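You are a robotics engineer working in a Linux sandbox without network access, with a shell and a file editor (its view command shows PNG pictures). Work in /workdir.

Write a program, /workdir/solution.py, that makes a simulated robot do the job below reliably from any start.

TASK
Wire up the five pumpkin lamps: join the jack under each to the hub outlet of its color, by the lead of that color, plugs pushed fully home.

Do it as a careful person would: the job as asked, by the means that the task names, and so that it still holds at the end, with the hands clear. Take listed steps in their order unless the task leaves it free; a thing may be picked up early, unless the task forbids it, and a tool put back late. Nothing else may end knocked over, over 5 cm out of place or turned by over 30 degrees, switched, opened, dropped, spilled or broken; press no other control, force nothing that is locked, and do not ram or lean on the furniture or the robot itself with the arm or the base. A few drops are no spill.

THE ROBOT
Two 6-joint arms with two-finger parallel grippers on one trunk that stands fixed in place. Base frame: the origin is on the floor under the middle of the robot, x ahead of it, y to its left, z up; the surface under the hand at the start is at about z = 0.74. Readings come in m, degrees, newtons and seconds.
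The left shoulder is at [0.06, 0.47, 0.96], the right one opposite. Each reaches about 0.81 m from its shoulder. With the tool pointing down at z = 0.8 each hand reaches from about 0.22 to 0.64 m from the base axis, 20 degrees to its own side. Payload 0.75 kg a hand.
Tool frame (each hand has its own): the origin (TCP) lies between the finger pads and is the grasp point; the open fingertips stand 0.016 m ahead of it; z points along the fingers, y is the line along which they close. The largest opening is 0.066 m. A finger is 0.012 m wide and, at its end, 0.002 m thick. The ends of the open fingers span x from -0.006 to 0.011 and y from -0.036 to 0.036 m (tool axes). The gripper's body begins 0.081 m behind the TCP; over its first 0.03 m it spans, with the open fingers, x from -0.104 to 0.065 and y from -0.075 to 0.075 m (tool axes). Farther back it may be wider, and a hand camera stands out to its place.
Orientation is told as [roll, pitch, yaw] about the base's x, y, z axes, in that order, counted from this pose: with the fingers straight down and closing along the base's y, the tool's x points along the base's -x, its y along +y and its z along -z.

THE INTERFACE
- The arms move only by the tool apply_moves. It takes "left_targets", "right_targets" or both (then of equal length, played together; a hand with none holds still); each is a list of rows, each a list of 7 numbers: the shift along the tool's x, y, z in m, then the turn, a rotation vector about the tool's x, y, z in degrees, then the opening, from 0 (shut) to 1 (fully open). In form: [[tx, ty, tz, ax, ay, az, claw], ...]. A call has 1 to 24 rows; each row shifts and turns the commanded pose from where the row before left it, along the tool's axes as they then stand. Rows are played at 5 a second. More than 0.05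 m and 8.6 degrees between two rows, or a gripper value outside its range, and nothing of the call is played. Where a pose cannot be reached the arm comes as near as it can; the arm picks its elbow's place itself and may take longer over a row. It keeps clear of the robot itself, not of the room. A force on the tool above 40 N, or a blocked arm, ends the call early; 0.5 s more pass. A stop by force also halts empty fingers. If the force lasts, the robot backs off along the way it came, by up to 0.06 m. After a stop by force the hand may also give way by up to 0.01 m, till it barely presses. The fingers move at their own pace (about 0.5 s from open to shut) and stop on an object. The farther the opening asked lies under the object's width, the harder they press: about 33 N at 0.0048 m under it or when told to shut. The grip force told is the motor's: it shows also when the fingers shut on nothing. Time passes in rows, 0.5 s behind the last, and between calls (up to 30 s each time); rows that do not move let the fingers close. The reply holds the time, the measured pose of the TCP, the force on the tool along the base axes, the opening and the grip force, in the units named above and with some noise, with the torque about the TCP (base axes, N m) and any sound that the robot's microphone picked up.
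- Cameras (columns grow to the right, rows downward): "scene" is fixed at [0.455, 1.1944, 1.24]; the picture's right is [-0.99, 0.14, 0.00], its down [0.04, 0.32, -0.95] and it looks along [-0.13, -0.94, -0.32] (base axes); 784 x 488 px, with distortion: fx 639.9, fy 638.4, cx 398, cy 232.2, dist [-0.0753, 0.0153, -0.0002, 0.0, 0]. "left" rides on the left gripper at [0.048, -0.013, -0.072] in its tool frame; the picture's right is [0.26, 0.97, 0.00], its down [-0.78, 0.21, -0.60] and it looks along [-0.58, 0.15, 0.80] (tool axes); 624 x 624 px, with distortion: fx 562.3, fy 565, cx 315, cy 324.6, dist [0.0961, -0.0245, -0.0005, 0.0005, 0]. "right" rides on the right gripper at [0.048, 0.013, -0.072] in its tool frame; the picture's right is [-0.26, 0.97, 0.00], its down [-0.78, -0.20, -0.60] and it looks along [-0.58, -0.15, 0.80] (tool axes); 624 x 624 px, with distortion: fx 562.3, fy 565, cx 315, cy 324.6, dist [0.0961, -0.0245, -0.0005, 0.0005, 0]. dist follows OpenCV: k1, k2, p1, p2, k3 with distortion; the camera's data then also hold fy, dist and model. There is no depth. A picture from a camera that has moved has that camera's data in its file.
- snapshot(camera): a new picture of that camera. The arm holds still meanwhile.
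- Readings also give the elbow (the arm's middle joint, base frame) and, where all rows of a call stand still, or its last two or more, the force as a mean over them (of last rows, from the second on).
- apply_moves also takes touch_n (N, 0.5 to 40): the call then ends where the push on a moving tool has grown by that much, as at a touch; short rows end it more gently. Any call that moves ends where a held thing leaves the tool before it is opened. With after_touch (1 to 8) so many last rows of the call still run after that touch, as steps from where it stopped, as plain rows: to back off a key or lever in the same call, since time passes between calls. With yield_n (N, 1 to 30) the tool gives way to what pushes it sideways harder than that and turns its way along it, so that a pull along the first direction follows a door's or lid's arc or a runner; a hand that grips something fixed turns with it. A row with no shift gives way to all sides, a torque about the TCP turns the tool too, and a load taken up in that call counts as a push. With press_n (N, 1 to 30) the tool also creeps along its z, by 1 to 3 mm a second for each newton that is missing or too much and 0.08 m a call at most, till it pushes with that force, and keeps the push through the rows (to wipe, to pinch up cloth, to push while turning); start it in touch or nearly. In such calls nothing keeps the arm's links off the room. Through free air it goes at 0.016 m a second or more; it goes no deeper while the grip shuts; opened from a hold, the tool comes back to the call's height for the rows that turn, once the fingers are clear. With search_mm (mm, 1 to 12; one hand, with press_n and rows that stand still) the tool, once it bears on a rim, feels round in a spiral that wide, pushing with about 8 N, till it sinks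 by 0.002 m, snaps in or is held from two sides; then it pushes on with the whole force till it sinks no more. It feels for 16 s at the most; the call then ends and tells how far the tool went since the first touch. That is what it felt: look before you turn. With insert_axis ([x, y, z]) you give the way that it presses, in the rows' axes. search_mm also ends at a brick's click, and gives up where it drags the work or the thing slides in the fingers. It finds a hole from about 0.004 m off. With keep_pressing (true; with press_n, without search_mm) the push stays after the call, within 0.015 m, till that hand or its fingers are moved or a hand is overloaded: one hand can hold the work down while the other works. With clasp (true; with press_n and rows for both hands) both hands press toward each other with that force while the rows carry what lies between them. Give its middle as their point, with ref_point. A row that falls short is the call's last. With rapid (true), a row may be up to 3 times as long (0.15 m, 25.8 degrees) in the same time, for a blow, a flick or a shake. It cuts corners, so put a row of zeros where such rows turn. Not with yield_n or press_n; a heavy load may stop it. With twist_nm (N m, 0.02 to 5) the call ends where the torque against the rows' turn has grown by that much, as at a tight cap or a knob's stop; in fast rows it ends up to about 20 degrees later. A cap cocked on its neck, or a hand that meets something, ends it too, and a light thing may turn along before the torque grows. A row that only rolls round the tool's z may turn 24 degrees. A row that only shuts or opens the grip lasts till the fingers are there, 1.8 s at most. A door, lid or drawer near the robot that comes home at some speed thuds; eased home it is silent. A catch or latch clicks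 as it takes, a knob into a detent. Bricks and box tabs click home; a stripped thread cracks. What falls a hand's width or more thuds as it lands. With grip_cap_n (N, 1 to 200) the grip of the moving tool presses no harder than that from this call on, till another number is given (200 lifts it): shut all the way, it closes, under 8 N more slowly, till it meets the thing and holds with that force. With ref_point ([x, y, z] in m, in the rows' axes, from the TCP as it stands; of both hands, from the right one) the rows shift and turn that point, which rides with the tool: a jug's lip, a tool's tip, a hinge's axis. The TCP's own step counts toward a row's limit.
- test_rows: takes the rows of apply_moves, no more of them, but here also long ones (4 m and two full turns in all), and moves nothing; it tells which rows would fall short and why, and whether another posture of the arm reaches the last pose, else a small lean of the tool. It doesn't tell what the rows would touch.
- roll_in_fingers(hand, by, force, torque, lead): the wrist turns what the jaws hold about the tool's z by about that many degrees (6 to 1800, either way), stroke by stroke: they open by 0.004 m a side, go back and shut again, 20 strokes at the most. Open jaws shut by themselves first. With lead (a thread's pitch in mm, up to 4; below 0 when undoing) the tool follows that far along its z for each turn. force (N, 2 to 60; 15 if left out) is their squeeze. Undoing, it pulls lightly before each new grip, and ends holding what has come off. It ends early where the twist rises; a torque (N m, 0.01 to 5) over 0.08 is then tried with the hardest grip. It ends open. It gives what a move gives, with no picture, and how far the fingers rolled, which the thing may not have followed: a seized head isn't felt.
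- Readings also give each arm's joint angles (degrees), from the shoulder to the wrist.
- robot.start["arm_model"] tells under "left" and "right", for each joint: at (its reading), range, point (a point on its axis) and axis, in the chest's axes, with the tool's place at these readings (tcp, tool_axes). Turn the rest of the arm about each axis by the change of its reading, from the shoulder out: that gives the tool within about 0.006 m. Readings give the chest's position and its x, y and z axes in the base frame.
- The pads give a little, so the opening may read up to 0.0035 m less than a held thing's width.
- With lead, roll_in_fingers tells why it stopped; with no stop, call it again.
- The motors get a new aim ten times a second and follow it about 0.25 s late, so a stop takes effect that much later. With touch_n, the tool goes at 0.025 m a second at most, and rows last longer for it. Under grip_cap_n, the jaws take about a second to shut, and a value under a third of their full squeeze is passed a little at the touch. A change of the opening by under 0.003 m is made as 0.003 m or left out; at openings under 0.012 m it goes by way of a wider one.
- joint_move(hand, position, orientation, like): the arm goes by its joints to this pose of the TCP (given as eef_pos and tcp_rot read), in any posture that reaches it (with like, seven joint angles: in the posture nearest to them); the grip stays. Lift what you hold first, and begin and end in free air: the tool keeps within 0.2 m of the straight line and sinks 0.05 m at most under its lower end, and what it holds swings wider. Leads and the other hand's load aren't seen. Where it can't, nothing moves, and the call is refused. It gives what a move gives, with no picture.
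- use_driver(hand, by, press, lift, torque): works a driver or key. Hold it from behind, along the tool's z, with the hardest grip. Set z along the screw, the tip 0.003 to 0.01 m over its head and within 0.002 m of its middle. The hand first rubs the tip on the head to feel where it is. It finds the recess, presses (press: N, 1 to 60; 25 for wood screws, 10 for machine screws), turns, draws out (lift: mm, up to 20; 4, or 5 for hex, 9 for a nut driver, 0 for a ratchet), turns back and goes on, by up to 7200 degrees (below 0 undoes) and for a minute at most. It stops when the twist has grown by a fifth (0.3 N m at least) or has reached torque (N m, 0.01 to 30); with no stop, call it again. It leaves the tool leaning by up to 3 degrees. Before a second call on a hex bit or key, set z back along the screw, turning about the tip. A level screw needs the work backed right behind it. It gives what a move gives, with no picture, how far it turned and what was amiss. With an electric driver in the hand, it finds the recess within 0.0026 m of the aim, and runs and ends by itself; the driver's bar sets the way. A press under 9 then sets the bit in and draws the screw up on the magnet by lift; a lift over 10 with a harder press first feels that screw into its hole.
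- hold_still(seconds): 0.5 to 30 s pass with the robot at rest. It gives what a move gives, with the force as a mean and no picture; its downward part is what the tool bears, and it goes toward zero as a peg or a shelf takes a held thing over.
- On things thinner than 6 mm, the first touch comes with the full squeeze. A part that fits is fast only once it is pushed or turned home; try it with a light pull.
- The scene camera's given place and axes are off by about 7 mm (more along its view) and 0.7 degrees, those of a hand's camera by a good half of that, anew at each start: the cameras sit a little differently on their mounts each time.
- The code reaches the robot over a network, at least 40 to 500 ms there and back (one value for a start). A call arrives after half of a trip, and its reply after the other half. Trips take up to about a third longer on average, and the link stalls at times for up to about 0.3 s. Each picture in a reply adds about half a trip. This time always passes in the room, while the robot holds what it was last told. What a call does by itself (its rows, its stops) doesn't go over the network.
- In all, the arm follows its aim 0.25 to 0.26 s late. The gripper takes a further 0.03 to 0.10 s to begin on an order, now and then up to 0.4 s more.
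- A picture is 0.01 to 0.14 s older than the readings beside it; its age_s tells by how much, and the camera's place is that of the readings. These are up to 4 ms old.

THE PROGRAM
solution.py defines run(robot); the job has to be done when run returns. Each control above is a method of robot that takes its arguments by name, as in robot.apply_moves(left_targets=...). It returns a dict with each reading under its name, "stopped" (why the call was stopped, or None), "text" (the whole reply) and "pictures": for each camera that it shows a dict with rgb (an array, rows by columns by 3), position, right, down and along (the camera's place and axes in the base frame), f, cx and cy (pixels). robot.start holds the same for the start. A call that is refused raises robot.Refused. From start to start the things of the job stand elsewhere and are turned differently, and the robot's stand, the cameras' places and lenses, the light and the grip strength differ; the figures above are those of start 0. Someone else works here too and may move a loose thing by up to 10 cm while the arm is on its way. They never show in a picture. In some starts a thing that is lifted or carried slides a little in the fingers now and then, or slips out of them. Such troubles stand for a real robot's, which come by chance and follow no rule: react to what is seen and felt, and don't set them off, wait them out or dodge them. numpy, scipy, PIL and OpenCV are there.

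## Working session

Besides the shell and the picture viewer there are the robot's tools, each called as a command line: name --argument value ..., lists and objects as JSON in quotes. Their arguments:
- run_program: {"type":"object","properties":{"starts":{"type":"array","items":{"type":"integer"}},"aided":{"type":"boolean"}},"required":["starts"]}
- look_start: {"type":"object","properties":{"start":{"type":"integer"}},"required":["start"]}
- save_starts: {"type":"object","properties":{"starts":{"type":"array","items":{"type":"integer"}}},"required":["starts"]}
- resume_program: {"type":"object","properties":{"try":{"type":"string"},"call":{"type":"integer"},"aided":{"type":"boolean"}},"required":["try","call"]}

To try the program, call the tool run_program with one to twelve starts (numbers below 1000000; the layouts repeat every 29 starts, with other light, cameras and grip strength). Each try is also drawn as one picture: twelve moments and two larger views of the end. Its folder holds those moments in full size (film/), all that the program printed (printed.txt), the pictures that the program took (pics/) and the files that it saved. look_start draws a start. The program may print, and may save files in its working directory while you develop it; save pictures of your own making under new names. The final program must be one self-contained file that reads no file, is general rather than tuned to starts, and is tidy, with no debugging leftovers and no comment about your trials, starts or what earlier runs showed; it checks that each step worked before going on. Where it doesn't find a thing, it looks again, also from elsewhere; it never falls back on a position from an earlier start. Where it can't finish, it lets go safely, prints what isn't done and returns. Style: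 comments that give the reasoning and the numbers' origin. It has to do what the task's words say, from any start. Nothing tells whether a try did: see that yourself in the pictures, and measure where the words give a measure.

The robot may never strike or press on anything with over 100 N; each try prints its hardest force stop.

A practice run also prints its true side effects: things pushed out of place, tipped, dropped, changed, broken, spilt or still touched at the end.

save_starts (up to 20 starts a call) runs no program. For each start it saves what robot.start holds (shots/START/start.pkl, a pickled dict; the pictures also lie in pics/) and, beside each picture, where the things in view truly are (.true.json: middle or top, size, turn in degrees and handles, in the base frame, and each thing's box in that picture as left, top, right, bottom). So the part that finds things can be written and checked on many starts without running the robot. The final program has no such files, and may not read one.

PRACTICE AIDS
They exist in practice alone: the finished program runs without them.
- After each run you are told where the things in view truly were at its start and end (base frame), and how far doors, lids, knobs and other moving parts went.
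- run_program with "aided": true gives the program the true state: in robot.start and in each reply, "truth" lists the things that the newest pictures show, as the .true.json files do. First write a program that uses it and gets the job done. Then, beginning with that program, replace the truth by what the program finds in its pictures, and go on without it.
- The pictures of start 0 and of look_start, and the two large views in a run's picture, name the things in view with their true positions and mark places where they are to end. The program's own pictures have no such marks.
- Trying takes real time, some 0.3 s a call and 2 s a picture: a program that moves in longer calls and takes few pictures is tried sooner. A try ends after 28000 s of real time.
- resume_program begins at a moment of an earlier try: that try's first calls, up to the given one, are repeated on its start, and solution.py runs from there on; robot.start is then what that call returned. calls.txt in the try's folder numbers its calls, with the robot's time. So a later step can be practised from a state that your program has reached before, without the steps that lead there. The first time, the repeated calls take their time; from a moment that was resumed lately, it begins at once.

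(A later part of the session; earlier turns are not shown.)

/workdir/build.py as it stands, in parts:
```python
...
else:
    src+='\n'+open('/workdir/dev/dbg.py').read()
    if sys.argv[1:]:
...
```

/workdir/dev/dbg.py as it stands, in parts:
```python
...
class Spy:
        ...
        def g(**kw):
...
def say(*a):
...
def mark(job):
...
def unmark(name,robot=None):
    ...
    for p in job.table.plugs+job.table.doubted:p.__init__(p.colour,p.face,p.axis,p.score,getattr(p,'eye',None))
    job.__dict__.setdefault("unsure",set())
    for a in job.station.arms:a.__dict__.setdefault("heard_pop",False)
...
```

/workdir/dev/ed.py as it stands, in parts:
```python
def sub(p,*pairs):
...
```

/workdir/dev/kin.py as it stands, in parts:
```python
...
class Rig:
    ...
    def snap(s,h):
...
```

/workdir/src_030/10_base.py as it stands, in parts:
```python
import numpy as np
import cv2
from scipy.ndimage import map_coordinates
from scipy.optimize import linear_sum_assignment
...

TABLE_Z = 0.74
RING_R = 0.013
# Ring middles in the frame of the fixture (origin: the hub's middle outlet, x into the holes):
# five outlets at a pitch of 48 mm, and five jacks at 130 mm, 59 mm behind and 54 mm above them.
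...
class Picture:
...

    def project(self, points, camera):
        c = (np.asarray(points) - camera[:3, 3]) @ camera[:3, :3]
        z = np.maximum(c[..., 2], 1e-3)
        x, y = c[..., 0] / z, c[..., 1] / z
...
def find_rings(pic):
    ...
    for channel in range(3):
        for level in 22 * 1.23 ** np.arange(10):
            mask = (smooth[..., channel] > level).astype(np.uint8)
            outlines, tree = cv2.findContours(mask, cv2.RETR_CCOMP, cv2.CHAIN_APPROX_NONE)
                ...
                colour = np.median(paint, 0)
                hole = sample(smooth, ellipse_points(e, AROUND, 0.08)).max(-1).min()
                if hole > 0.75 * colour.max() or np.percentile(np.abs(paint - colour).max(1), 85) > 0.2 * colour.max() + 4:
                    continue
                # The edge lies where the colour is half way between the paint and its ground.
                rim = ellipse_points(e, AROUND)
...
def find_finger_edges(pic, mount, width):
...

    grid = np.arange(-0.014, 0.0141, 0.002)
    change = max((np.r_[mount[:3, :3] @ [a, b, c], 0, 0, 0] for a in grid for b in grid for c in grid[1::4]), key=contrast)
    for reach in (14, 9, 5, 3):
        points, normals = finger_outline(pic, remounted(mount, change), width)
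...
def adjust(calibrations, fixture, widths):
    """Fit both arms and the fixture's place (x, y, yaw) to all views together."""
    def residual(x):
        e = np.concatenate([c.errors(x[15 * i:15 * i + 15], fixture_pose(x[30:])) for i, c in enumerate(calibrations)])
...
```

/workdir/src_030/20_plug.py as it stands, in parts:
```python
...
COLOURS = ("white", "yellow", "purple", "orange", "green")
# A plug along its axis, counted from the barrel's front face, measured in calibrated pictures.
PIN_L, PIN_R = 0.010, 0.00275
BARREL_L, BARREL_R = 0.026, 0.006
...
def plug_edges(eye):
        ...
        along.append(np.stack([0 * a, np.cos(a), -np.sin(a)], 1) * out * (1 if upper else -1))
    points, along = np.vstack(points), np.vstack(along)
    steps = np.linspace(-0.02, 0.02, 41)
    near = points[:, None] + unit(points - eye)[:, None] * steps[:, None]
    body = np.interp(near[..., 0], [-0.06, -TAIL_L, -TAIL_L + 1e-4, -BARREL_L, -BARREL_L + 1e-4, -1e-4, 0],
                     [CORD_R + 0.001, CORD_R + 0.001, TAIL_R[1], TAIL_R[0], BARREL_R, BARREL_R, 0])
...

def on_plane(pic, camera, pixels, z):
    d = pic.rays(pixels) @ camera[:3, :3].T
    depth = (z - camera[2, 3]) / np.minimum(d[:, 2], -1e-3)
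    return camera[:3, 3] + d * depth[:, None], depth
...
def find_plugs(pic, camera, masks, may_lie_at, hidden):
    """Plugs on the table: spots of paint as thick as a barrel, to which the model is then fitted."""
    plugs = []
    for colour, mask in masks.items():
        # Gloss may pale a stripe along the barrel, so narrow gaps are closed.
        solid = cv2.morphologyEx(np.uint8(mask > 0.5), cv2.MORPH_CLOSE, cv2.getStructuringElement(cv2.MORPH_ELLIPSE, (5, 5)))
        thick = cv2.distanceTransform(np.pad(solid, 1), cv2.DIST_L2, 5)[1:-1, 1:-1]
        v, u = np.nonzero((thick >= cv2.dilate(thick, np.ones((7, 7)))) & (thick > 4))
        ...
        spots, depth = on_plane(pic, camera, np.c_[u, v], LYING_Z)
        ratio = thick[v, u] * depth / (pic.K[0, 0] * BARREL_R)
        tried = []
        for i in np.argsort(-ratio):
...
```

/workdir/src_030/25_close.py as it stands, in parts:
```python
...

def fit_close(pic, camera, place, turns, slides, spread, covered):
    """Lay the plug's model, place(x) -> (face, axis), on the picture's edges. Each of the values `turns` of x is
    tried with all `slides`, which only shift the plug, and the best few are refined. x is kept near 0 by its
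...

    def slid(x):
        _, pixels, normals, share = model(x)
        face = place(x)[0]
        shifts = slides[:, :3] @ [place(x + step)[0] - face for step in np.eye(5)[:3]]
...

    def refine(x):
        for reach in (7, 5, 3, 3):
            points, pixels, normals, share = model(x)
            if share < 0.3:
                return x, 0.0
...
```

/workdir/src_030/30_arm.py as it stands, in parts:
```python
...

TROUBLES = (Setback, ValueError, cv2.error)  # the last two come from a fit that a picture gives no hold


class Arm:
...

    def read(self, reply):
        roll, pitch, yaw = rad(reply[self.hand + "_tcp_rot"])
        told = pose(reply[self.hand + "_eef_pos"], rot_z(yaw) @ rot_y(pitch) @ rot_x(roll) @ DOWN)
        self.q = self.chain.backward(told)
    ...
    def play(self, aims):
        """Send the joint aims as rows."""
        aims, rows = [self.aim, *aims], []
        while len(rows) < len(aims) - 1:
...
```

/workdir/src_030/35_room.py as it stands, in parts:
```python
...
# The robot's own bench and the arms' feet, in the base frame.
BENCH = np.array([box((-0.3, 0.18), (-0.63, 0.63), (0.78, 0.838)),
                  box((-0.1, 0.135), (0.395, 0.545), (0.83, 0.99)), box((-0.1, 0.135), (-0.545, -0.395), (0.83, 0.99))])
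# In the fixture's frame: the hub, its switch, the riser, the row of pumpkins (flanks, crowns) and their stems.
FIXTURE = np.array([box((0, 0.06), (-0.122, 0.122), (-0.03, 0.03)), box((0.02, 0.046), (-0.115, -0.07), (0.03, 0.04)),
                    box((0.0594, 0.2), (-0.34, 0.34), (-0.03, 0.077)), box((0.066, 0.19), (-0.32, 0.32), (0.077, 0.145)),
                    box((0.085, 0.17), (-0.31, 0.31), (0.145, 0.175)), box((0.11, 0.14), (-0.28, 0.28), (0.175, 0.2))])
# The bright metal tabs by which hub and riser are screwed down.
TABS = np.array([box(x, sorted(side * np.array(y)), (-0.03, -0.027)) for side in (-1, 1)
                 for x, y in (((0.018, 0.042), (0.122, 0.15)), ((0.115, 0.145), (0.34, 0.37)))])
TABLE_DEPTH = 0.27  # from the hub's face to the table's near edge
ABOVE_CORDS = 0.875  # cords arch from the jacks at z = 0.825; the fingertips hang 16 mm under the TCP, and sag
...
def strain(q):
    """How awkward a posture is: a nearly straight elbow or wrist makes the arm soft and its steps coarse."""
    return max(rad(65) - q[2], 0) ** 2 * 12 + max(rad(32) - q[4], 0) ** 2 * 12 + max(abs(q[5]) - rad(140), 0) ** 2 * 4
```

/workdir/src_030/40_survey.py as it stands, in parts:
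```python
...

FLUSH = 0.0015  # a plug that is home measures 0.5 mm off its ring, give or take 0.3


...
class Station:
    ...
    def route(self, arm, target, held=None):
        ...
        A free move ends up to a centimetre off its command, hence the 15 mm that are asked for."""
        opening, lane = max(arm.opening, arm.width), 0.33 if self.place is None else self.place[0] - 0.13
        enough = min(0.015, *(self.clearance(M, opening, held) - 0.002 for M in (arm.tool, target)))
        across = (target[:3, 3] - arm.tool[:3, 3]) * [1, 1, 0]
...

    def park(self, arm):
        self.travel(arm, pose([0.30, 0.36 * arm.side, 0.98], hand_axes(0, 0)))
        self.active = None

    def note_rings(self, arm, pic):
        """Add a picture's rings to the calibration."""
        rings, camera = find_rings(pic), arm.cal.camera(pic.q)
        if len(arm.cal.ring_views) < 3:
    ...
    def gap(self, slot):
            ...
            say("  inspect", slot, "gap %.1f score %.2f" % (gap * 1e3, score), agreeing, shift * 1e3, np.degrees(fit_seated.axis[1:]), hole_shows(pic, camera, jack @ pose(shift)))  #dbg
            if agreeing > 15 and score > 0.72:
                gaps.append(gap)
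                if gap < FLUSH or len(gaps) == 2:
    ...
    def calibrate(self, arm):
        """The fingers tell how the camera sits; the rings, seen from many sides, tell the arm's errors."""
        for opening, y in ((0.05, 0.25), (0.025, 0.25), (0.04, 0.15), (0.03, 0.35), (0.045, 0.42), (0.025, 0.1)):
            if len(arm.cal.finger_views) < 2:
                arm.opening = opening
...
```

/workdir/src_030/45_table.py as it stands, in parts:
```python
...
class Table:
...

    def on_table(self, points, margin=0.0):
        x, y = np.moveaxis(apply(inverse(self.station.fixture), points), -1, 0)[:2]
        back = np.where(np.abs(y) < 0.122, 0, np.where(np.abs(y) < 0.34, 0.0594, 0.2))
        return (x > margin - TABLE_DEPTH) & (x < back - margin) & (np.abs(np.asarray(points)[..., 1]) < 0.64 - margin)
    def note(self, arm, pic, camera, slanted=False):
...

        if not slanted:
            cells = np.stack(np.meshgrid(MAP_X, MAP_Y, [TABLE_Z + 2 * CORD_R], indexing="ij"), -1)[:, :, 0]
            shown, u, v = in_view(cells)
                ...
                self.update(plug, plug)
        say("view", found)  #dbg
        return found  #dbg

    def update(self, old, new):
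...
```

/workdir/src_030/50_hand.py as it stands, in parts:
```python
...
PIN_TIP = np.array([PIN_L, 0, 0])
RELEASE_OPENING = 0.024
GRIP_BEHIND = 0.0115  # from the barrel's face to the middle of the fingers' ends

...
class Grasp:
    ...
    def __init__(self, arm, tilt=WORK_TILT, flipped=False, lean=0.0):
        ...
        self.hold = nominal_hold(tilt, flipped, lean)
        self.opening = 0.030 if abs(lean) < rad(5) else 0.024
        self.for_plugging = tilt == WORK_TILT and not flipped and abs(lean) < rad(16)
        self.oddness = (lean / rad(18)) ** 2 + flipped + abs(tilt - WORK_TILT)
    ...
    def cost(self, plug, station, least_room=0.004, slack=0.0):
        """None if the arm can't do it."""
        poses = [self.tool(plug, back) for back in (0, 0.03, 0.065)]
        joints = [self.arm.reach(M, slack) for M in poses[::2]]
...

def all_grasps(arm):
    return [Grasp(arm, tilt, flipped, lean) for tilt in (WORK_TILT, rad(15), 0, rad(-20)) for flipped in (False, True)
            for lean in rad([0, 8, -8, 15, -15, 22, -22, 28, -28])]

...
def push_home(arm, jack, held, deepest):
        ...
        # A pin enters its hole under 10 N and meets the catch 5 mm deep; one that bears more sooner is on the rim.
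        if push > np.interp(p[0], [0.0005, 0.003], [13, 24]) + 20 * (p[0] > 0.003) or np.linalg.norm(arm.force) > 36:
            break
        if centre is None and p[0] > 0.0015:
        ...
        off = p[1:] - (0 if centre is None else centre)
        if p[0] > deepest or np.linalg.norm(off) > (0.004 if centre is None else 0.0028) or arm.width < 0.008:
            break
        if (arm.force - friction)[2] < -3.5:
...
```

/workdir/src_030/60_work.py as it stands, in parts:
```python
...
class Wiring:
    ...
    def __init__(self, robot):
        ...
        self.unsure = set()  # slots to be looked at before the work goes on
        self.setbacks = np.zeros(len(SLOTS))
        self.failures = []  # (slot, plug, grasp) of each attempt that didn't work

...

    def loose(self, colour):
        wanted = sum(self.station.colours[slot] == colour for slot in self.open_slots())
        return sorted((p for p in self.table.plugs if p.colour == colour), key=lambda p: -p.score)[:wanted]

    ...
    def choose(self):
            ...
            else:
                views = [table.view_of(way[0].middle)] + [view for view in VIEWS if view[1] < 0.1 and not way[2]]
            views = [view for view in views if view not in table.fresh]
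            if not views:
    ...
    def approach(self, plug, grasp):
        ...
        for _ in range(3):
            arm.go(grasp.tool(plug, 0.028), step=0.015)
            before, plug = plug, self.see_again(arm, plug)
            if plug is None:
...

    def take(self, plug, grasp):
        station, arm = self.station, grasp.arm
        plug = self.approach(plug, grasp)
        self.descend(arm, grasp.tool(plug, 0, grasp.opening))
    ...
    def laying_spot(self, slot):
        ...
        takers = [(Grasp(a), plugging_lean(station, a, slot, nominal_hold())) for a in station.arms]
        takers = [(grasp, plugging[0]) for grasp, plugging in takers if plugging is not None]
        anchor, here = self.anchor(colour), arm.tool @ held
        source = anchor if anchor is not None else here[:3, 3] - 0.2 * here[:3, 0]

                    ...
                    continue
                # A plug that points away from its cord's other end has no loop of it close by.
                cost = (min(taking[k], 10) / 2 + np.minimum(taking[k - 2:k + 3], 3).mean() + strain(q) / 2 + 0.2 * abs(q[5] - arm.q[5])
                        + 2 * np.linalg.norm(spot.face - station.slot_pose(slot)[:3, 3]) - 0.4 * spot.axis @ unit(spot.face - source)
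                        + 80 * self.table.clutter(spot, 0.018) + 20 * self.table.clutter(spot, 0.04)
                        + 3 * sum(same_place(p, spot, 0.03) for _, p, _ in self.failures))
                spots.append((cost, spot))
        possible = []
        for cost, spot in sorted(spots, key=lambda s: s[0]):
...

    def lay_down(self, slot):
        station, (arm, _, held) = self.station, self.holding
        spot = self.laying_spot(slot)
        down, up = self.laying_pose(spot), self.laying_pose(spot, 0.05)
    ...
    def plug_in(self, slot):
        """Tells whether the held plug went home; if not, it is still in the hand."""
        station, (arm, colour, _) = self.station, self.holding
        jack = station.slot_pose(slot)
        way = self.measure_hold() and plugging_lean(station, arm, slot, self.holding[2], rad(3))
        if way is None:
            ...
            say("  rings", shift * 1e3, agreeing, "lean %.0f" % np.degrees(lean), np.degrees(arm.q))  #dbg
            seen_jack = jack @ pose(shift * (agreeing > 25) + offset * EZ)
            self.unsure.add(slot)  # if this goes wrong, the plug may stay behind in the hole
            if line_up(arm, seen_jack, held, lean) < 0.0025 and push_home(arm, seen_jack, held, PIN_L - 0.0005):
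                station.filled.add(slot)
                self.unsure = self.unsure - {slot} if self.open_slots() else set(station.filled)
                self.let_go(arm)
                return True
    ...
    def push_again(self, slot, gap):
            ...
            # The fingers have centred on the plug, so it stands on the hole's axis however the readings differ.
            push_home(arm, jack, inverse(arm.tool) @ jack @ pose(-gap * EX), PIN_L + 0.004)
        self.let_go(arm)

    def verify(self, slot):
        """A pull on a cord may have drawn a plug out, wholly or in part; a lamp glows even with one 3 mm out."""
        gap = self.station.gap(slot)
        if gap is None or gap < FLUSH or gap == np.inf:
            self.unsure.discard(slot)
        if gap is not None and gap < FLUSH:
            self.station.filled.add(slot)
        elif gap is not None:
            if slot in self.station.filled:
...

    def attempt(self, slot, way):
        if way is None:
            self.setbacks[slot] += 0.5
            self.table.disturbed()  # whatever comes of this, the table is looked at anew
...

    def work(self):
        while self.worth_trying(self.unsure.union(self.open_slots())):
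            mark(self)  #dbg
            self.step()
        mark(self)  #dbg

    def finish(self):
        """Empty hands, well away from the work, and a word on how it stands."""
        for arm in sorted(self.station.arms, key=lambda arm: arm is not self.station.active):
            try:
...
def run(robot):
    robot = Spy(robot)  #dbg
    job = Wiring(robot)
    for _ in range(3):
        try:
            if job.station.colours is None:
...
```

```bash
cd /workdir && python3 build.py final && cp solution.py /tmp/final.py && python3 build.py && wc /tmp/final.py && (python3 -m pyflakes /tmp/final.py 2>&1 | head); awk 'length>120{c++} END{print c" lines >120"}' /tmp/final.py; python3 - <<'E'
import ast,re,collections
s=open('/tmp/final.py').read();t=ast.parse(s)
words=collections.Counter(n.id if isinstance(n,ast.Name) else n.attr for n in ast.walk(t) if isinstance(n,(ast.Name,ast.Attribute)) and isinstance(n.ctx,ast.Load))
for n in ast.walk(t):
    if isinstance(n,(ast.FunctionDef,ast.ClassDef)) and not words[n.name] and not n.name.startswith('__'):print('unused def',n.name)
    if isinstance(n,ast.Attribute) and isinstance(n.ctx,ast.Store) and not words[n.attr]:print('unused attr',n.attr)
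    if isinstance(n,(ast.Import,ast.ImportFrom)):
        for a in n.names:
            if not words[a.asname or a.name]:print('unused import',a.name)
for n in t.body:
    if isinstance(n,ast.Assign):
        for x in ast.walk(n):
            if isinstance(x,ast.Name) and isinstance(x.ctx,ast.Store) and not words[x.id]:print('unused const',x.id)
for f in ast.walk(t):
    if isinstance(f,ast.FunctionDef):
        ld={n.id for n in ast.walk(f) if isinstance(n,ast.Name) and isinstance(n.ctx,ast.Load)}
        st={n.id for n in ast.walk(f) if isinstance(n,ast.Name) and isinstance(n.ctx,ast.Store)}|{a.arg for a in f.args.args}
        for v in st-ld-{'_','self'}:print('unused local',f.name,v)
print([f.name for f in ast.walk(t) if isinstance(f,ast.FunctionDef) and not ast.get_docstring(f) and f.end_lineno-f.lineno>6])
E
grep -n '.\{121,\}' src/*.py | grep -v '#dbg' | cut -c1-190
```

```text
  2017  13585 104510 /tmp/final.py
python3.13: No module named pyflakes
27 lines >120
unused local plug_in colour
['run', '__init__', 'project', 'slid', 'refine', '__init__', 'read', 'take', 'lay_down', 'attempt']
src/10_base.py:247:                if hole > 0.75 * colour.max() or np.percentile(np.abs(paint - colour).max(1), 85) > 0.2 * colour.max() + 4:
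src/10_base.py:301:    change = max((np.r_[mount[:3, :3] @ [a, b, c], 0, 0, 0] for a in grid for b in grid for c in grid[1::4]), key=contrast)
src/20_plug.py:68:        points.append(ring(s, np.interp(s, [-TAIL_L, -BARREL_L, -BARREL_L + 1e-4], [*TAIL_R[::-1], BARREL_R]), a + 0 * s))
src/20_plug.py:205:        solid = cv2.morphologyEx(np.uint8(mask > 0.5), cv2.MORPH_CLOSE, cv2.getStructuringElement(cv2.MORPH_ELLIPSE, (5, 5)))
src/25_close.py:119:            i, k = np.arange(len(sharp)), 1 + (peak * np.sqrt(sharp[:, 1:-1]) * np.exp(-(steps[1:-1] / reach) ** 2)).argmax(1)
src/25_close.py:126:                return np.r_[np.clip(e, -20, 20) * weight, y / spread], np.r_[np.full(len(e), reach / 2.5), np.full(5, 3.0)]
src/25_close.py:140:        x, score = fit_close(pic, camera, guess.varied, lattice(0, 0, heights, rad(yaws), pitches), lattice(span, span, 0, 0, 0),
src/25_close.py:205:    x, score = fit_close(pic, camera, place, lattice(0, 0, 0, rad(np.arange(-9, 10, 3)), 0), lattice(np.arange(-1, 9.1, 0.5) / 1000, 0, 0, 0, 0),
src/25_close.py:206:                         np.array([0.005, 0.0002, 0.0002, 0.06, 0.012]), lambda points: sample(hidden, pic.project(points, camera)) > 0)
src/35_room.py:36:                    box((0.0594, 0.2), (-0.34, 0.34), (-0.03, 0.077)), box((0.066, 0.19), (-0.32, 0.32), (0.077, 0.145)),
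src/40_survey.py:69:        detours = [(ABOVE_CORDS, 0), (ABOVE_CORDS, 0.5), (0.89, 1), (0.94, 0.5), (1.02, 1), (0.84, 0), (0.84, 0.5), (0, 0)]
src/40_survey.py:72:            detour = [shifted(M, [(lane - M[0, 3]) * inward, 0, max(height - M[2, 3], 0)]) for M in ends if inward or M[2, 3] < height]
src/40_survey.py:159:                    views.append((abs(slant - rad(55)) + strain(q) / 10 + way[0] + 0.1 * (arm is not self.active), arm, M, sight))
src/45_table.py:77:        found = find_plugs(pic, camera, masks, lambda spot: self.on_table(spot) and np.linalg.norm(spot - camera[:3, 3]) < 0.55, hidden)
src/45_table.py:122:            points = points[np.linalg.norm(points - plug.face[:2], axis=1) > BARREL_L] if plug.colour == colour else points
src/50_hand.py:145:            arm.play([arm.aim + np.linalg.solve(J, np.r_[step - 0.7 * short, -0.8 * off, 0, 0, 0]) + J[0] * force / STIFFNESS])
src/60_work.py:46:        waits = any(other < 5 and other != outlet and abs(SLOTS[other, 1] - SLOTS[jack, 1]) < 0.02 for other in self.open_slots())
src/60_work.py:48:        carry = min((np.linalg.norm(p.face - middle) + 3 * self.table.clutter(p, 0.012) for p in self.loose(colour)), default=0)
src/60_work.py:72:                        cost += trouble + (plugging[0] + 0.5 * misses if direct else 4) + 2 * sum(g.kind == grasp.kind for g in failed)
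src/60_work.py:85:                views = sorted(VIEWS + SLANTED_VIEWS * (not plugs), key=lambda v: (v[2], arms[v[0]] is not self.station.active, v))
src/60_work.py:219:                cost = (min(taking[k], 10) / 2 + np.minimum(taking[k - 2:k + 3], 3).mean() + strain(q) / 2 + 0.2 * abs(q[5] - arm.q[5])
src/60_work.py:220:                        + 2 * np.linalg.norm(spot.face - station.slot_pose(slot)[:3, 3]) - 0.4 * spot.axis @ unit(spot.face - source)
src/60_work.py:260:        cost = (40 * np.maximum(np.abs(lands[:, 0] - front + 0.13) - 0.03, 0) + 10 * np.maximum(np.abs(lands[:, 1]) - 0.3, 0)
src/60_work.py:263:        return [(cost[k], [np.r_[point[:2], height], goals[k]]) for k in np.argsort(cost + 100 * ~usable)[:12] if usable[k]]
src/60_work.py:296:        grasps = sorted((Grasp(arm, tilt, flipped) for arm in station.arms for tilt in rad([0, 15, -20, 35]) for flipped in (False, True)),
src/60_work.py:319:            points, lengths = self.table.follow_cord(colour, station.slot_pose(slot)[:3, 3] if anchor is None else anchor)
src/60_work.py:376:            arm.go(plugging_pose(seen_jack, held, -0.012, lean), plugging_pose(jack, held, LOOK_DEPTH, lean), step=0.005)
```

```bash
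cd /workdir && cat dev/ed.py && cat > /tmp/tidy1.py <<'E'
import sys; sys.path.insert(0,'/workdir/dev')
from ed import *
sub('src/10_base.py',
('''import numpy as np
import cv2
''','''"""Wire up five pumpkin lamps: each lead joins the hub's outlet and the lamp's jack of its colour.

A pin has about a millimetre of play in its hole, but the arms' readings are off by millimetres and degrees. So:
  1. Each hand's camera looks at its own fingers and at the coloured rings of hub and riser. One fit gives the arms'
     errors, the fixture's place and the colour of each slot.
  2. The table is mapped from above. Plug after plug is measured from close by, gripped across its barrel, measured
     again in the fingers together with its ring, lined up, and fed in until it is heard to snap.
  3. A plug that lies awkwardly is laid down elsewhere first; one that can't be got at is drawn out by its cord.
  4. At the end, and whenever a plug is heard to pop, every plug is measured against its panel and pushed home anew
     if it stands off.

Lengths are in m and angles in radians unless told otherwise; a pose is a 4 x 4 matrix. The sizes of the parts were
measured in calibrated pictures; where they stand is found anew each time.
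"""
import cv2
import numpy as np
'''),
('''TABLE_Z = 0.74
RING_R = 0.013
''','''TABLE_Z = 0.74  # as specified
RING_R = 0.013  # the painted ring round each hole
'''),
('''    def project(self, points, camera):
''','''    def project(self, points, camera):
        """Pixels of points, for the camera at the given pose in the points' frame."""
'''),
('''                hole = sample(smooth, ellipse_points(e, AROUND, 0.08)).max(-1).min()
                if hole > 0.75 * colour.max() or np.percentile(np.abs(paint - colour).max(1), 85) > 0.2 * colour.max() + 4:
''','''                hole = sample(smooth, ellipse_points(e, AROUND, 0.08)).max(-1).min()
                uneven = np.percentile(np.abs(paint - colour).max(1), 85)
                if hole > 0.75 * colour.max() or uneven > 0.2 * colour.max() + 4:
'''),
('''        for level in 22 * 1.23 ** np.arange(10):
''','''        for level in 22 * 1.23 ** np.arange(10):  # from 22 to 140: one of them parts paint from ground in any light
'''),
('''    grid = np.arange(-0.014, 0.0141, 0.002)
    change = max((np.r_[mount[:3, :3] @ [a, b, c], 0, 0, 0] for a in grid for b in grid for c in grid[1::4]), key=contrast)
''','''    grid = np.arange(-0.014, 0.0141, 0.002)  # 3.5 times the spread
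    shifts = ([a, b, c] for a in grid for b in grid for c in grid[1::4])
    change = max((np.r_[mount[:3, :3] @ shift, 0, 0, 0] for shift in shifts), key=contrast)
'''),
('''    """Fit both arms and the fixture's place (x, y, yaw) to all views together."""
''','''    """Fit both arms and the fixture's place (x, y, yaw) to all views together, one round for each weight's width."""
'''),
)
sub('src/20_plug.py',
('''# A plug along its axis, counted from the barrel's front face, measured in calibrated pictures.
''','''# A plug along its axis, counted from the barrel's front face: pin, barrel, and the tail that tapers to the cord.
'''),
('''        points.append(ring(s, np.interp(s, [-TAIL_L, -BARREL_L, -BARREL_L + 1e-4], [*TAIL_R[::-1], BARREL_R]), a + 0 * s))
''','''        r = np.interp(s, [-TAIL_L, -BARREL_L, -BARREL_L + 1e-4], [*TAIL_R[::-1], BARREL_R])
        points.append(ring(s, r, a + 0 * s))
'''),
('''    points, along = np.vstack(points), np.vstack(along)
    steps = np.linspace(-0.02, 0.02, 41)
''','''    points, along = np.vstack(points), np.vstack(along)
    # A line of sight that meets the body before the edge hides it; one that meets it nowhere is on the silhouette.
    steps = np.linspace(-0.02, 0.02, 41)
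'''),
('''def on_plane(pic, camera, pixels, z):
''','''def on_plane(pic, camera, pixels, z):
    """The points at the height z that show at these pixels, and their depths."""
'''),
('''    plugs = []
    for colour, mask in masks.items():
        # Gloss may pale a stripe along the barrel, so narrow gaps are closed.
        solid = cv2.morphologyEx(np.uint8(mask > 0.5), cv2.MORPH_CLOSE, cv2.getStructuringElement(cv2.MORPH_ELLIPSE, (5, 5)))
''','''    plugs, disc = [], cv2.getStructuringElement(cv2.MORPH_ELLIPSE, (5, 5))
    for colour, mask in masks.items():
        # Gloss may pale a stripe along the barrel, so narrow gaps are closed.
        solid = cv2.morphologyEx(np.uint8(mask > 0.5), cv2.MORPH_CLOSE, disc)
'''),
('''        ratio = thick[v, u] * depth / (pic.K[0, 0] * BARREL_R)
''','''        ratio = thick[v, u] * depth / (pic.K[0, 0] * BARREL_R)  # 1 for a barrel, 0.3 for a cord
'''),
)
sub('src/25_close.py',
('''def fit_close(pic, camera, place, turns, slides, spread, covered):
''','''def masked(pic, camera, mask):
    """The test of whether points show where the mask is set."""
    return lambda points: sample(mask, pic.project(points, camera)) > 0


def fit_close(pic, camera, place, turns, slides, spread, covered):
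'''),
('''    def slid(x):
''','''    def slid(x):
        """(merit, x) with the best of the slides added."""
'''),
('''    def refine(x):
        for reach in (7, 5, 3, 3):
''','''    def refine(x):
        """Each edge point is drawn to the sharp edge nearest to it, in an ever narrower reach (pixels)."""
        for reach in (7, 5, 3, 3):
'''),
('''            i, k = np.arange(len(sharp)), 1 + (peak * np.sqrt(sharp[:, 1:-1]) * np.exp(-(steps[1:-1] / reach) ** 2)).argmax(1)
''','''            nearness = np.exp(-(steps[1:-1] / reach) ** 2)
            i, k = np.arange(len(sharp)), 1 + (peak * np.sqrt(sharp[:, 1:-1]) * nearness).argmax(1)
'''),
('''                return np.r_[np.clip(e, -20, 20) * weight, y / spread], np.r_[np.full(len(e), reach / 2.5), np.full(5, 3.0)]
''','''                widths = np.r_[np.full(len(e), reach / 2.5), np.full(5, 3.0)]
                return np.r_[np.clip(e, -20, 20) * weight, y / spread], widths
'''),
('''        x, score = fit_close(pic, camera, guess.varied, lattice(0, 0, heights, rad(yaws), pitches), lattice(span, span, 0, 0, 0),
                             np.array(spread), lambda points: sample(hidden, pic.project(points, camera)) > 0)
''','''        turns, slides = lattice(0, 0, heights, rad(yaws), pitches), lattice(span, span, 0, 0, 0)
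        x, score = fit_close(pic, camera, guess.varied, turns, slides, np.array(spread), masked(pic, camera, hidden))
'''),
('''    x, score = fit_close(pic, camera, place, lattice(0, 0, 0, rad(np.arange(-9, 10, 3)), 0), lattice(np.arange(-1, 9.1, 0.5) / 1000, 0, 0, 0, 0),
                         np.array([0.005, 0.0002, 0.0002, 0.06, 0.012]), lambda points: sample(hidden, pic.project(points, camera)) > 0)
''','''    turns = lattice(0, 0, 0, rad(np.arange(-9, 10, 3)), 0)
    slides = lattice(np.arange(-1, 9.1, 0.5) / 1000, 0, 0, 0, 0)  # as far as the pin is long
    x, score = fit_close(pic, camera, place, turns, slides, np.array([0.005, 0.0002, 0.0002, 0.06, 0.012]),
                         masked(pic, camera, hidden))
'''),
)
sub('src/30_arm.py',
('''TROUBLES = (Setback, ValueError, cv2.error)  # the last two come from a fit that a picture gives no hold
''','''TROUBLES = (Setback, ValueError, IndexError, cv2.error)  # the last three come from a fit that finds no hold
'''),
('''    def read(self, reply):
''','''    def read(self, reply):
        """The joint angles are worked out from the tool's pose, which is told more finely than they are."""
'''),
('''        """Send the joint aims as rows."""
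''','''        """Send the joint aims as rows, 24 to a call."""
'''),
)
sub('src/35_room.py',
('''FIXTURE = np.array([box((0, 0.06), (-0.122, 0.122), (-0.03, 0.03)), box((0.02, 0.046), (-0.115, -0.07), (0.03, 0.04)),
                    box((0.0594, 0.2), (-0.34, 0.34), (-0.03, 0.077)), box((0.066, 0.19), (-0.32, 0.32), (0.077, 0.145)),
                    box((0.085, 0.17), (-0.31, 0.31), (0.145, 0.175)), box((0.11, 0.14), (-0.28, 0.28), (0.175, 0.2))])
''','''FIXTURE = np.array([box((0, 0.06), (-0.122, 0.122), (-0.03, 0.03)),
                    box((0.02, 0.046), (-0.115, -0.07), (0.03, 0.04)),
                    box((0.0594, 0.2), (-0.34, 0.34), (-0.03, 0.077)),
                    box((0.066, 0.19), (-0.32, 0.32), (0.077, 0.145)),
                    box((0.085, 0.17), (-0.31, 0.31), (0.145, 0.175)),
                    box((0.11, 0.14), (-0.28, 0.28), (0.175, 0.2))])
'''),
('''BENCH = np.array([box((-0.3, 0.18), (-0.63, 0.63), (0.78, 0.838)),
                  box((-0.1, 0.135), (0.395, 0.545), (0.83, 0.99)), box((-0.1, 0.135), (-0.545, -0.395), (0.83, 0.99))])
''','''BENCH = np.array([box((-0.3, 0.18), (-0.63, 0.63), (0.78, 0.838)),
                  box((-0.1, 0.135), (0.395, 0.545), (0.83, 0.99)),
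                  box((-0.1, 0.135), (-0.545, -0.395), (0.83, 0.99))])
'''),
('''    """How awkward a posture is: a nearly straight elbow or wrist makes the arm soft and its steps coarse."""
''','''    """How awkward a posture is: a nearly straight elbow or wrist makes the arm soft and its steps coarse. All costs
    in this program are on this scale: 1 is an elbow 17 degrees straighter than the 65 that are comfortable."""
'''),
)
sub('src/40_survey.py',
('''FLUSH = 0.0015  # a plug that is home measures 0.5 mm off its ring, give or take 0.3
''','''FLUSH = 0.0011  # the face of a plug that is home shows 0.5 mm off its ring, and a view is good to 0.3 mm
'''),
('''        opening, lane = max(arm.opening, arm.width), 0.33 if self.place is None else self.place[0] - 0.13
''','''        opening = max(arm.opening, arm.width)
        lane = 0.33 if self.place is None else self.place[0] - TABLE_DEPTH / 2  # half way from the bench to the hub
'''),
('''        detours = [(ABOVE_CORDS, 0), (ABOVE_CORDS, 0.5), (0.89, 1), (0.94, 0.5), (1.02, 1), (0.84, 0), (0.84, 0.5), (0, 0)]
''','''        # (least height, share of the way to the lane); the last is the straight line, which a short move tries first.
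        detours = [(ABOVE_CORDS, 0), (ABOVE_CORDS, 0.5), (0.89, 1), (0.94, 0.5), (1.02, 1),
                   (0.84, 0), (0.84, 0.5), (0, 0)]
'''),
('''            detour = [shifted(M, [(lane - M[0, 3]) * inward, 0, max(height - M[2, 3], 0)]) for M in ends if inward or M[2, 3] < height]
''','''            detour = [shifted(M, [(lane - M[0, 3]) * inward, 0, max(height - M[2, 3], 0)])
                      for M in ends if inward or M[2, 3] < height]
'''),
('''    def park(self, arm):
''','''    def park(self, arm):
        """High over the lane on the arm's own side, out of the other's way."""
'''),
('''        """Add a picture's rings to the calibration."""
''','''        """Add a picture's rings to the calibration. After three views it tells which ring is where by itself."""
'''),
('''                    views.append((abs(slant - rad(55)) + strain(q) / 10 + way[0] + 0.1 * (arm is not self.active), arm, M, sight))
''','''                    cost = abs(slant - rad(55)) + strain(q) / 10 + way[0] + 0.1 * (arm is not self.active)
                    views.append((cost, arm, M, sight))
'''),
('''            if agreeing > 15 and score > 0.72:
''','''            if agreeing > 15 and score > 0.72:  # half of the arc that a plug leaves bare, and most of the plug
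'''),
('''        for opening, y in ((0.05, 0.25), (0.025, 0.25), (0.04, 0.15), (0.03, 0.35), (0.045, 0.42), (0.025, 0.1)):
''','''        # Two openings are needed; where a cord behind the fingers spoils their outline, another place is tried.
        for opening, y in ((0.05, 0.25), (0.025, 0.25), (0.04, 0.15), (0.03, 0.35), (0.045, 0.42), (0.025, 0.1)):
'''),
)
sub('src/45_table.py',
('''        found = find_plugs(pic, camera, masks, lambda spot: self.on_table(spot) and np.linalg.norm(spot - camera[:3, 3]) < 0.55, hidden)
        for plug in found:
''','''        for plug in find_plugs(pic, camera, masks, may_lie_at, hidden):
            say("view", plug)  #dbg
'''),
('''        say("view", found)  #dbg
        return found  #dbg
''',''),
('''        if not slanted:
            cells''','''        def may_lie_at(spot):
            return self.on_table(spot) and np.linalg.norm(spot - camera[:3, 3]) < 0.55  # a barrel 12 pixels thick

        if not slanted:
            cells'''),
('''            points = points[np.linalg.norm(points - plug.face[:2], axis=1) > BARREL_L] if plug.colour == colour else points
''','''            if plug.colour == colour:
                points = points[np.linalg.norm(points - plug.face[:2], axis=1) > BARREL_L]
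'''),
('''    def on_table(self, points, margin=0.0):
''','''    def on_table(self, points, margin=0.0):
        """Whether points lie over the free top: before the hub, before the riser's wings, or beside the riser."""
'''),
)
sub('src/50_hand.py',
('''        try:
            arm.play([arm.aim + np.linalg.solve(J, np.r_[step - 0.7 * short, -0.8 * off, 0, 0, 0]) + J[0] * force / STIFFNESS])
''','''        motion = np.linalg.solve(J, np.r_[step - 0.7 * short, -0.8 * off, 0, 0, 0])  # gains under 1 don't overshoot
        try:
            arm.play([arm.aim + motion + J[0] * force / STIFFNESS])
'''),
('''        if push > np.interp(p[0], [0.0005, 0.003], [13, 24]) + 20 * (p[0] > 0.003) or np.linalg.norm(arm.force) > 36:
''','''        # Beyond that, only the robot's own stop at 40 N limits the push.
        if (p[0] < 0.003 and push > np.interp(p[0], [0.0005, 0.003], [13, 24])) or np.linalg.norm(arm.force) > 36:
'''),
('''        if p[0] > deepest or np.linalg.norm(off) > (0.004 if centre is None else 0.0028) or arm.width < 0.008:
''','''        # Off by more than the pin's radius, or with the jaws closing in, the plug is giving way in the fingers.
        if p[0] > deepest or np.linalg.norm(off) > (0.004 if centre is None else 0.0028) or arm.width < 0.008:
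'''),
('''        self.opening = 0.030 if abs(lean) < rad(5) else 0.024
''','''        self.opening = 0.030 if abs(lean) < rad(5) else 0.024  # leaning, the lower finger meets the table early
'''),
('''        """None if the arm can't do it."""
''','''        """None if the arm can't do it. Less than 12 mm of room round the hand counts against a grip."""
'''),
('''def all_grasps(arm):
''','''def all_grasps(arm):
    """Besides the grip for plugging in, those that reach plugs near the bench, the hub or the riser."""
'''),
('''RELEASE_OPENING = 0.024
''','''RELEASE_OPENING = 0.024  # 6 mm beside the barrel, and still clear of the next outlet's plug
'''),
)
sub('src/60_work.py',
('''        self.setbacks = np.zeros(len(SLOTS))
''','''        self.pushed_again = set()
        self.setbacks = np.zeros(len(SLOTS))
'''),
('''    def loose(self, colour):
''','''    def loose(self, colour):
        """The best seen plugs of this colour, no more than are still to go in."""
'''),
('''        waits = any(other < 5 and other != outlet and abs(SLOTS[other, 1] - SLOTS[jack, 1]) < 0.02 for other in self.open_slots())
''','''        waits = any(other < 5 and other != outlet and abs(SLOTS[other, 1] - SLOTS[jack, 1]) < 0.02
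                    for other in self.open_slots())
'''),
('''        carry = min((np.linalg.norm(p.face - middle) + 3 * self.table.clutter(p, 0.012) for p in self.loose(colour)), default=0)
        return carry + waits - 2 * begun + 0.2 * (slot == jack) + 0.25 * max(self.setbacks[slot] - 1, 0) ** 2
''','''        carries = [np.linalg.norm(p.face - middle) + 3 * self.table.clutter(p, 0.012) for p in self.loose(colour)]
        stubborn = 0.25 * max(self.setbacks[slot] - 1, 0) ** 2  # after four setbacks, other leads get their turn
        return min(carries, default=0) + waits - 2 * begun + 0.2 * (slot == jack) + stubborn
'''),
('''                        cost += trouble + (plugging[0] + 0.5 * misses if direct else 4) + 2 * sum(g.kind == grasp.kind for g in failed)
''','''                        cost += trouble + (plugging[0] + 0.5 * misses if direct else 4)
                        cost += 2 * sum(g.kind == grasp.kind for g in failed)
'''),
('''                views = sorted(VIEWS + SLANTED_VIEWS * (not plugs), key=lambda v: (v[2], arms[v[0]] is not self.station.active, v))
''','''                views = sorted(VIEWS + SLANTED_VIEWS * (not plugs),
                               key=lambda v: (v[2], arms[v[0]] is not self.station.active, v))
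'''),
('''            else:
                views = [table.view_of''','''            else:
                # Where the plug lies, and the middle too if it has to be laid down there.
                views = [table.view_of'''),
('''            arm.go(grasp.tool(plug, 0.028), step=0.015)
''','''            arm.go(grasp.tool(plug, 0.028), step=0.015)  # the fingers are clear of the plug, which shows between them
'''),
('''    def take(self, plug, grasp):
''','''    def take(self, plug, grasp):
        """Grip the plug and lift it. A leaning hand goes down in two stages, as its lower finger meets the table."""
'''),
('''        takers = [(grasp, plugging[0]) for grasp, plugging in takers if plugging is not None]
''','''        takers = [(grasp, plugging[0]) for grasp, plugging in takers if plugging is not None]
        jack = station.slot_pose(slot)[:3, 3]
'''),
('''                # A plug that points away from its cord's other end has no loop of it close by.
                cost = (min(taking[k], 10) / 2 + np.minimum(taking[k - 2:k + 3], 3).mean() + strain(q) / 2 + 0.2 * abs(q[5] - arm.q[5])
                        + 2 * np.linalg.norm(spot.face - station.slot_pose(slot)[:3, 3]) - 0.4 * spot.axis @ unit(spot.face - source)
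                        + 80 * self.table.clutter(spot, 0.018) + 20 * self.table.clutter(spot, 0.04)
                        + 3 * sum(same_place(p, spot, 0.03) for _, p, _ in self.failures))
                spots.append((cost, spot))
''','''                next_grip = min(taking[k], 10) / 2 + np.minimum(taking[k - 2:k + 3], 3).mean()
                moves = strain(q) / 2 + 0.2 * abs(q[5] - arm.q[5]) + 2 * np.linalg.norm(spot.face - jack)
                # A plug that points away from its cord's other end has no loop of it close by.
                cords = (80 * self.table.clutter(spot, 0.018) + 20 * self.table.clutter(spot, 0.04)
                         - 0.4 * spot.axis @ unit(spot.face - source))
                tried = 3 * sum(same_place(p, spot, 0.03) for _, p, _ in self.failures)
                spots.append((next_grip + moves + cords + tried, spot))
'''),
('''    def lay_down(self, slot):
''','''    def lay_down(self, slot):
        """Set the held plug on the table where it can be taken for the slot."""
'''),
('''        cost = (40 * np.maximum(np.abs(lands[:, 0] - front + 0.13) - 0.03, 0) + 10 * np.maximum(np.abs(lands[:, 1]) - 0.3, 0)
                + 5 * np.linalg.norm(goals - point, axis=1))
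''','''        off_lane = np.maximum(np.abs(lands[:, :2] - [front - TABLE_DEPTH / 2, 0]) - [0.03, 0.3], 0)
        cost = off_lane @ [40, 10] + 5 * np.linalg.norm(goals - point, axis=1)
'''),
('''        return [(cost[k], [np.r_[point[:2], height], goals[k]]) for k in np.argsort(cost + 100 * ~usable)[:12] if usable[k]]
''','''        best = np.argsort(cost + 100 * ~usable)[:12]
        return [(cost[k], [np.r_[point[:2], height], goals[k]]) for k in best if usable[k]]
'''),
('''        grasps = sorted((Grasp(arm, tilt, flipped) for arm in station.arms for tilt in rad([0, 15, -20, 35]) for flipped in (False, True)),
                        key=lambda grasp: abs(grasp.kind[1]))
''','''        grasps = [Grasp(arm, tilt, flipped)
                  for tilt in rad([0, 15, -20, 35]) for arm in station.arms for flipped in (False, True)]
'''),
('''            points, lengths = self.table.follow_cord(colour, station.slot_pose(slot)[:3, 3] if anchor is None else anchor)
''','''            start = station.slot_pose(slot)[:3, 3] if anchor is None else anchor
            points, lengths = self.table.follow_cord(colour, start)
'''),
('''        station, (arm, colour, _) = self.station, self.holding
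        jack = station.slot_pose(slot)
''','''        station, arm = self.station, self.holding[0]
        jack = station.slot_pose(slot)
'''),
('''            seen_jack = jack @ pose(shift * (agreeing > 25) + offset * EZ)
''','''            seen_jack = jack @ pose(shift * (agreeing > 25) + offset * EZ)  # 25 edge points are half a ring
'''),
('''                self.unsure = self.unsure - {slot} if self.open_slots() else set(station.filled)
''','''                self.unsure = self.unsure - {slot} if self.open_slots() else set(station.filled)  # the last check
'''),
('''            arm.go(plugging_pose(seen_jack, held, -0.012, lean), plugging_pose(jack, held, LOOK_DEPTH, lean), step=0.005)
''','''            drawn_out = plugging_pose(seen_jack, held, -0.012, lean)
            arm.go(drawn_out, plugging_pose(jack, held, LOOK_DEPTH, lean), step=0.005)
'''),
('''        """A pull on a cord may have drawn a plug out, wholly or in part; a lamp glows even with one 3 mm out."""
        gap = self.station.gap(slot)
        if gap is None or gap < FLUSH or gap == np.inf:
            self.unsure.discard(slot)
        if gap is not None and gap < FLUSH:
            self.station.filled.add(slot)
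''','''        """A pull on a cord may have drawn a plug out, wholly or in part. The lamp is no proof, as the pin makes
        contact before it is home. A plug that has just been pushed to its stop is allowed a view's error more."""
        gap = self.station.gap(slot)
        home = gap is not None and gap < FLUSH + 0.0004 * (slot in self.pushed_again)
        if home or gap in (None, np.inf):
            self.unsure.discard(slot)
            self.pushed_again.discard(slot)
        if home:
            self.station.filled.add(slot)
'''),
('''            push_home(arm, jack, inverse(arm.tool) @ jack @ pose(-gap * EX), PIN_L + 0.004)
''','''            push_home(arm, jack, inverse(arm.tool) @ jack @ pose(-gap * EX), PIN_L + 0.004)
            self.pushed_again.add(slot)
'''),
('''    def attempt(self, slot, way):
''','''    def attempt(self, slot, way):
        """Bring the slot one step nearer to being filled, by the way that was chosen; with none, by towing."""
'''),
('''    job = Wiring(robot)
    for _ in range(3):
''','''    job = Wiring(robot)
    for _ in range(3):  # if the survey goes wrong, it goes on from what it has
'''),
)
E
python3 /tmp/tidy1.py && sed -i 's/job.__dict__.setdefault("unsure",set())/job.__dict__.setdefault("unsure",set());job.__dict__.setdefault("pushed_again",set())/' dev/dbg.py && python3 build.py final && awk 'length>120{print FILENAME": "FNR": "$0}' solution.py; python3 build.py
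```

```text
def sub(p,*pairs):
    p='/workdir/src/'+p;s=open(p).read()
    for a,b in pairs:
        assert s.count(a)==1,(p,s.count(a),a)
        s=s.replace(a,b)
    open(p,'w').write(s)
def cut(p,a,b,new):
    p='/workdir/src/'+p;s=open(p).read();i=s.index(a);j=s.index(b,i) if b else len(s);open(p,'w').write(s[:i]+new+s[j:])Traceback (most recent call last):
  File "/tmp/tidy1.py", line 3, in <module>
    sub('src/10_base.py',
    ~~~^^^^^^^^^^^^^^^^^^
    ('''import numpy as np
    ^^^^^^^^^^^^^^^^^^^^^^
    ...<44 lines>...
    '''),
    ^^^^^
    )
    ^
  File "/workdir/dev/ed.py", line 2, in sub
    p='/workdir/src/'+p;s=open(p).read()
                          ~~~~^^^
FileNotFoundError: [Errno 2] No such file or directory: '/workdir/src/src/10_base.py'
```

```bash
cd /workdir && sed -i "s#sub('src/#sub('#" /tmp/tidy1.py && python3 /tmp/tidy1.py && sed -i 's/job.__dict__.setdefault("unsure",set())$/job.__dict__.setdefault("unsure",set());job.__dict__.setdefault("pushed_again",set())/' dev/dbg.py && python3 build.py final && awk 'length>120{print FILENAME": "FNR": "$0}' solution.py; python3 build.py; grep -n pushed_again dev/dbg.py; grep -n "def verify" -A22 src/60_work.py
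```

```text
47:    job.__dict__.setdefault("unsure",set());job.__dict__.setdefault("pushed_again",set())
411:    def verify(self, slot):
412-        """A pull on a cord may have drawn a plug out, wholly or in part. The lamp is no proof, as the pin makes
413-        contact before it is home. A plug that has just been pushed to its stop is allowed a view's error more."""
414-        gap = self.station.gap(slot)
415-        home = gap is not None and gap < FLUSH + 0.0004 * (slot in self.pushed_again)
416-        if home or gap in (None, np.inf):
417-            self.unsure.discard(slot)
418-            self.pushed_again.discard(slot)
419-        if home:
420-            self.station.filled.add(slot)
421-        elif gap is not None:
422-            if slot in self.station.filled:
423-                print(f"The plug in the {self.name(slot)} has come loose.")
424-                self.station.filled.discard(slot)
425-                self.table.disturbed()
426-            if gap < np.inf:
427-                self.setbacks[slot] += 1
428-                self.push_again(slot, gap)
429-
430-    def let_go(self, arm):
431-        """Open, and draw the fingers back along themselves and up, away from the cord."""
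432-        self.holding = None
433-        arm.grip(RELEASE_OPENING)
```

```bash
cd /workdir && cat > /tmp/e.py <<'E'
import sys; sys.path.insert(0,'/workdir/dev')
from ed import *
sub('60_work.py',
('''                self.unsure = self.unsure - {slot} if self.open_slots() else set(station.filled)  # the last check
''','''                self.unsure.discard(slot)
'''),
('''        self.pushed_again = set()
''','''        self.pushed_again = set()
        self.moved = False  # whether a lead was handled since all plugs were last measured
'''),
('''by the way that was chosen; with none, by towing."""
''','''by the way that was chosen; with none, by towing."""
        self.moved = True
'''),
('''    def work(self):
        while self.worth_trying(self.unsure.union(self.open_slots())):
            mark(self)  #dbg
            self.step()
''','''    def work(self):
        """Until all plugs are in, and have been seen to be home after the last lead was handled."""
        while self.worth_trying(self.unsure.union(self.open_slots())):
            mark(self)  #dbg
            self.step()
            if self.moved and not self.worth_trying(self.open_slots()):
                self.moved = False
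                self.unsure |= self.station.filled
'''),
)
E
python3 /tmp/e.py && sed -i 's/job.__dict__.setdefault("pushed_again",set())/job.__dict__.setdefault("pushed_again",set());job.__dict__.setdefault("moved",True)/' dev/dbg.py && python3 build.py && cp -r src src_031
```

```text
(no output)
```

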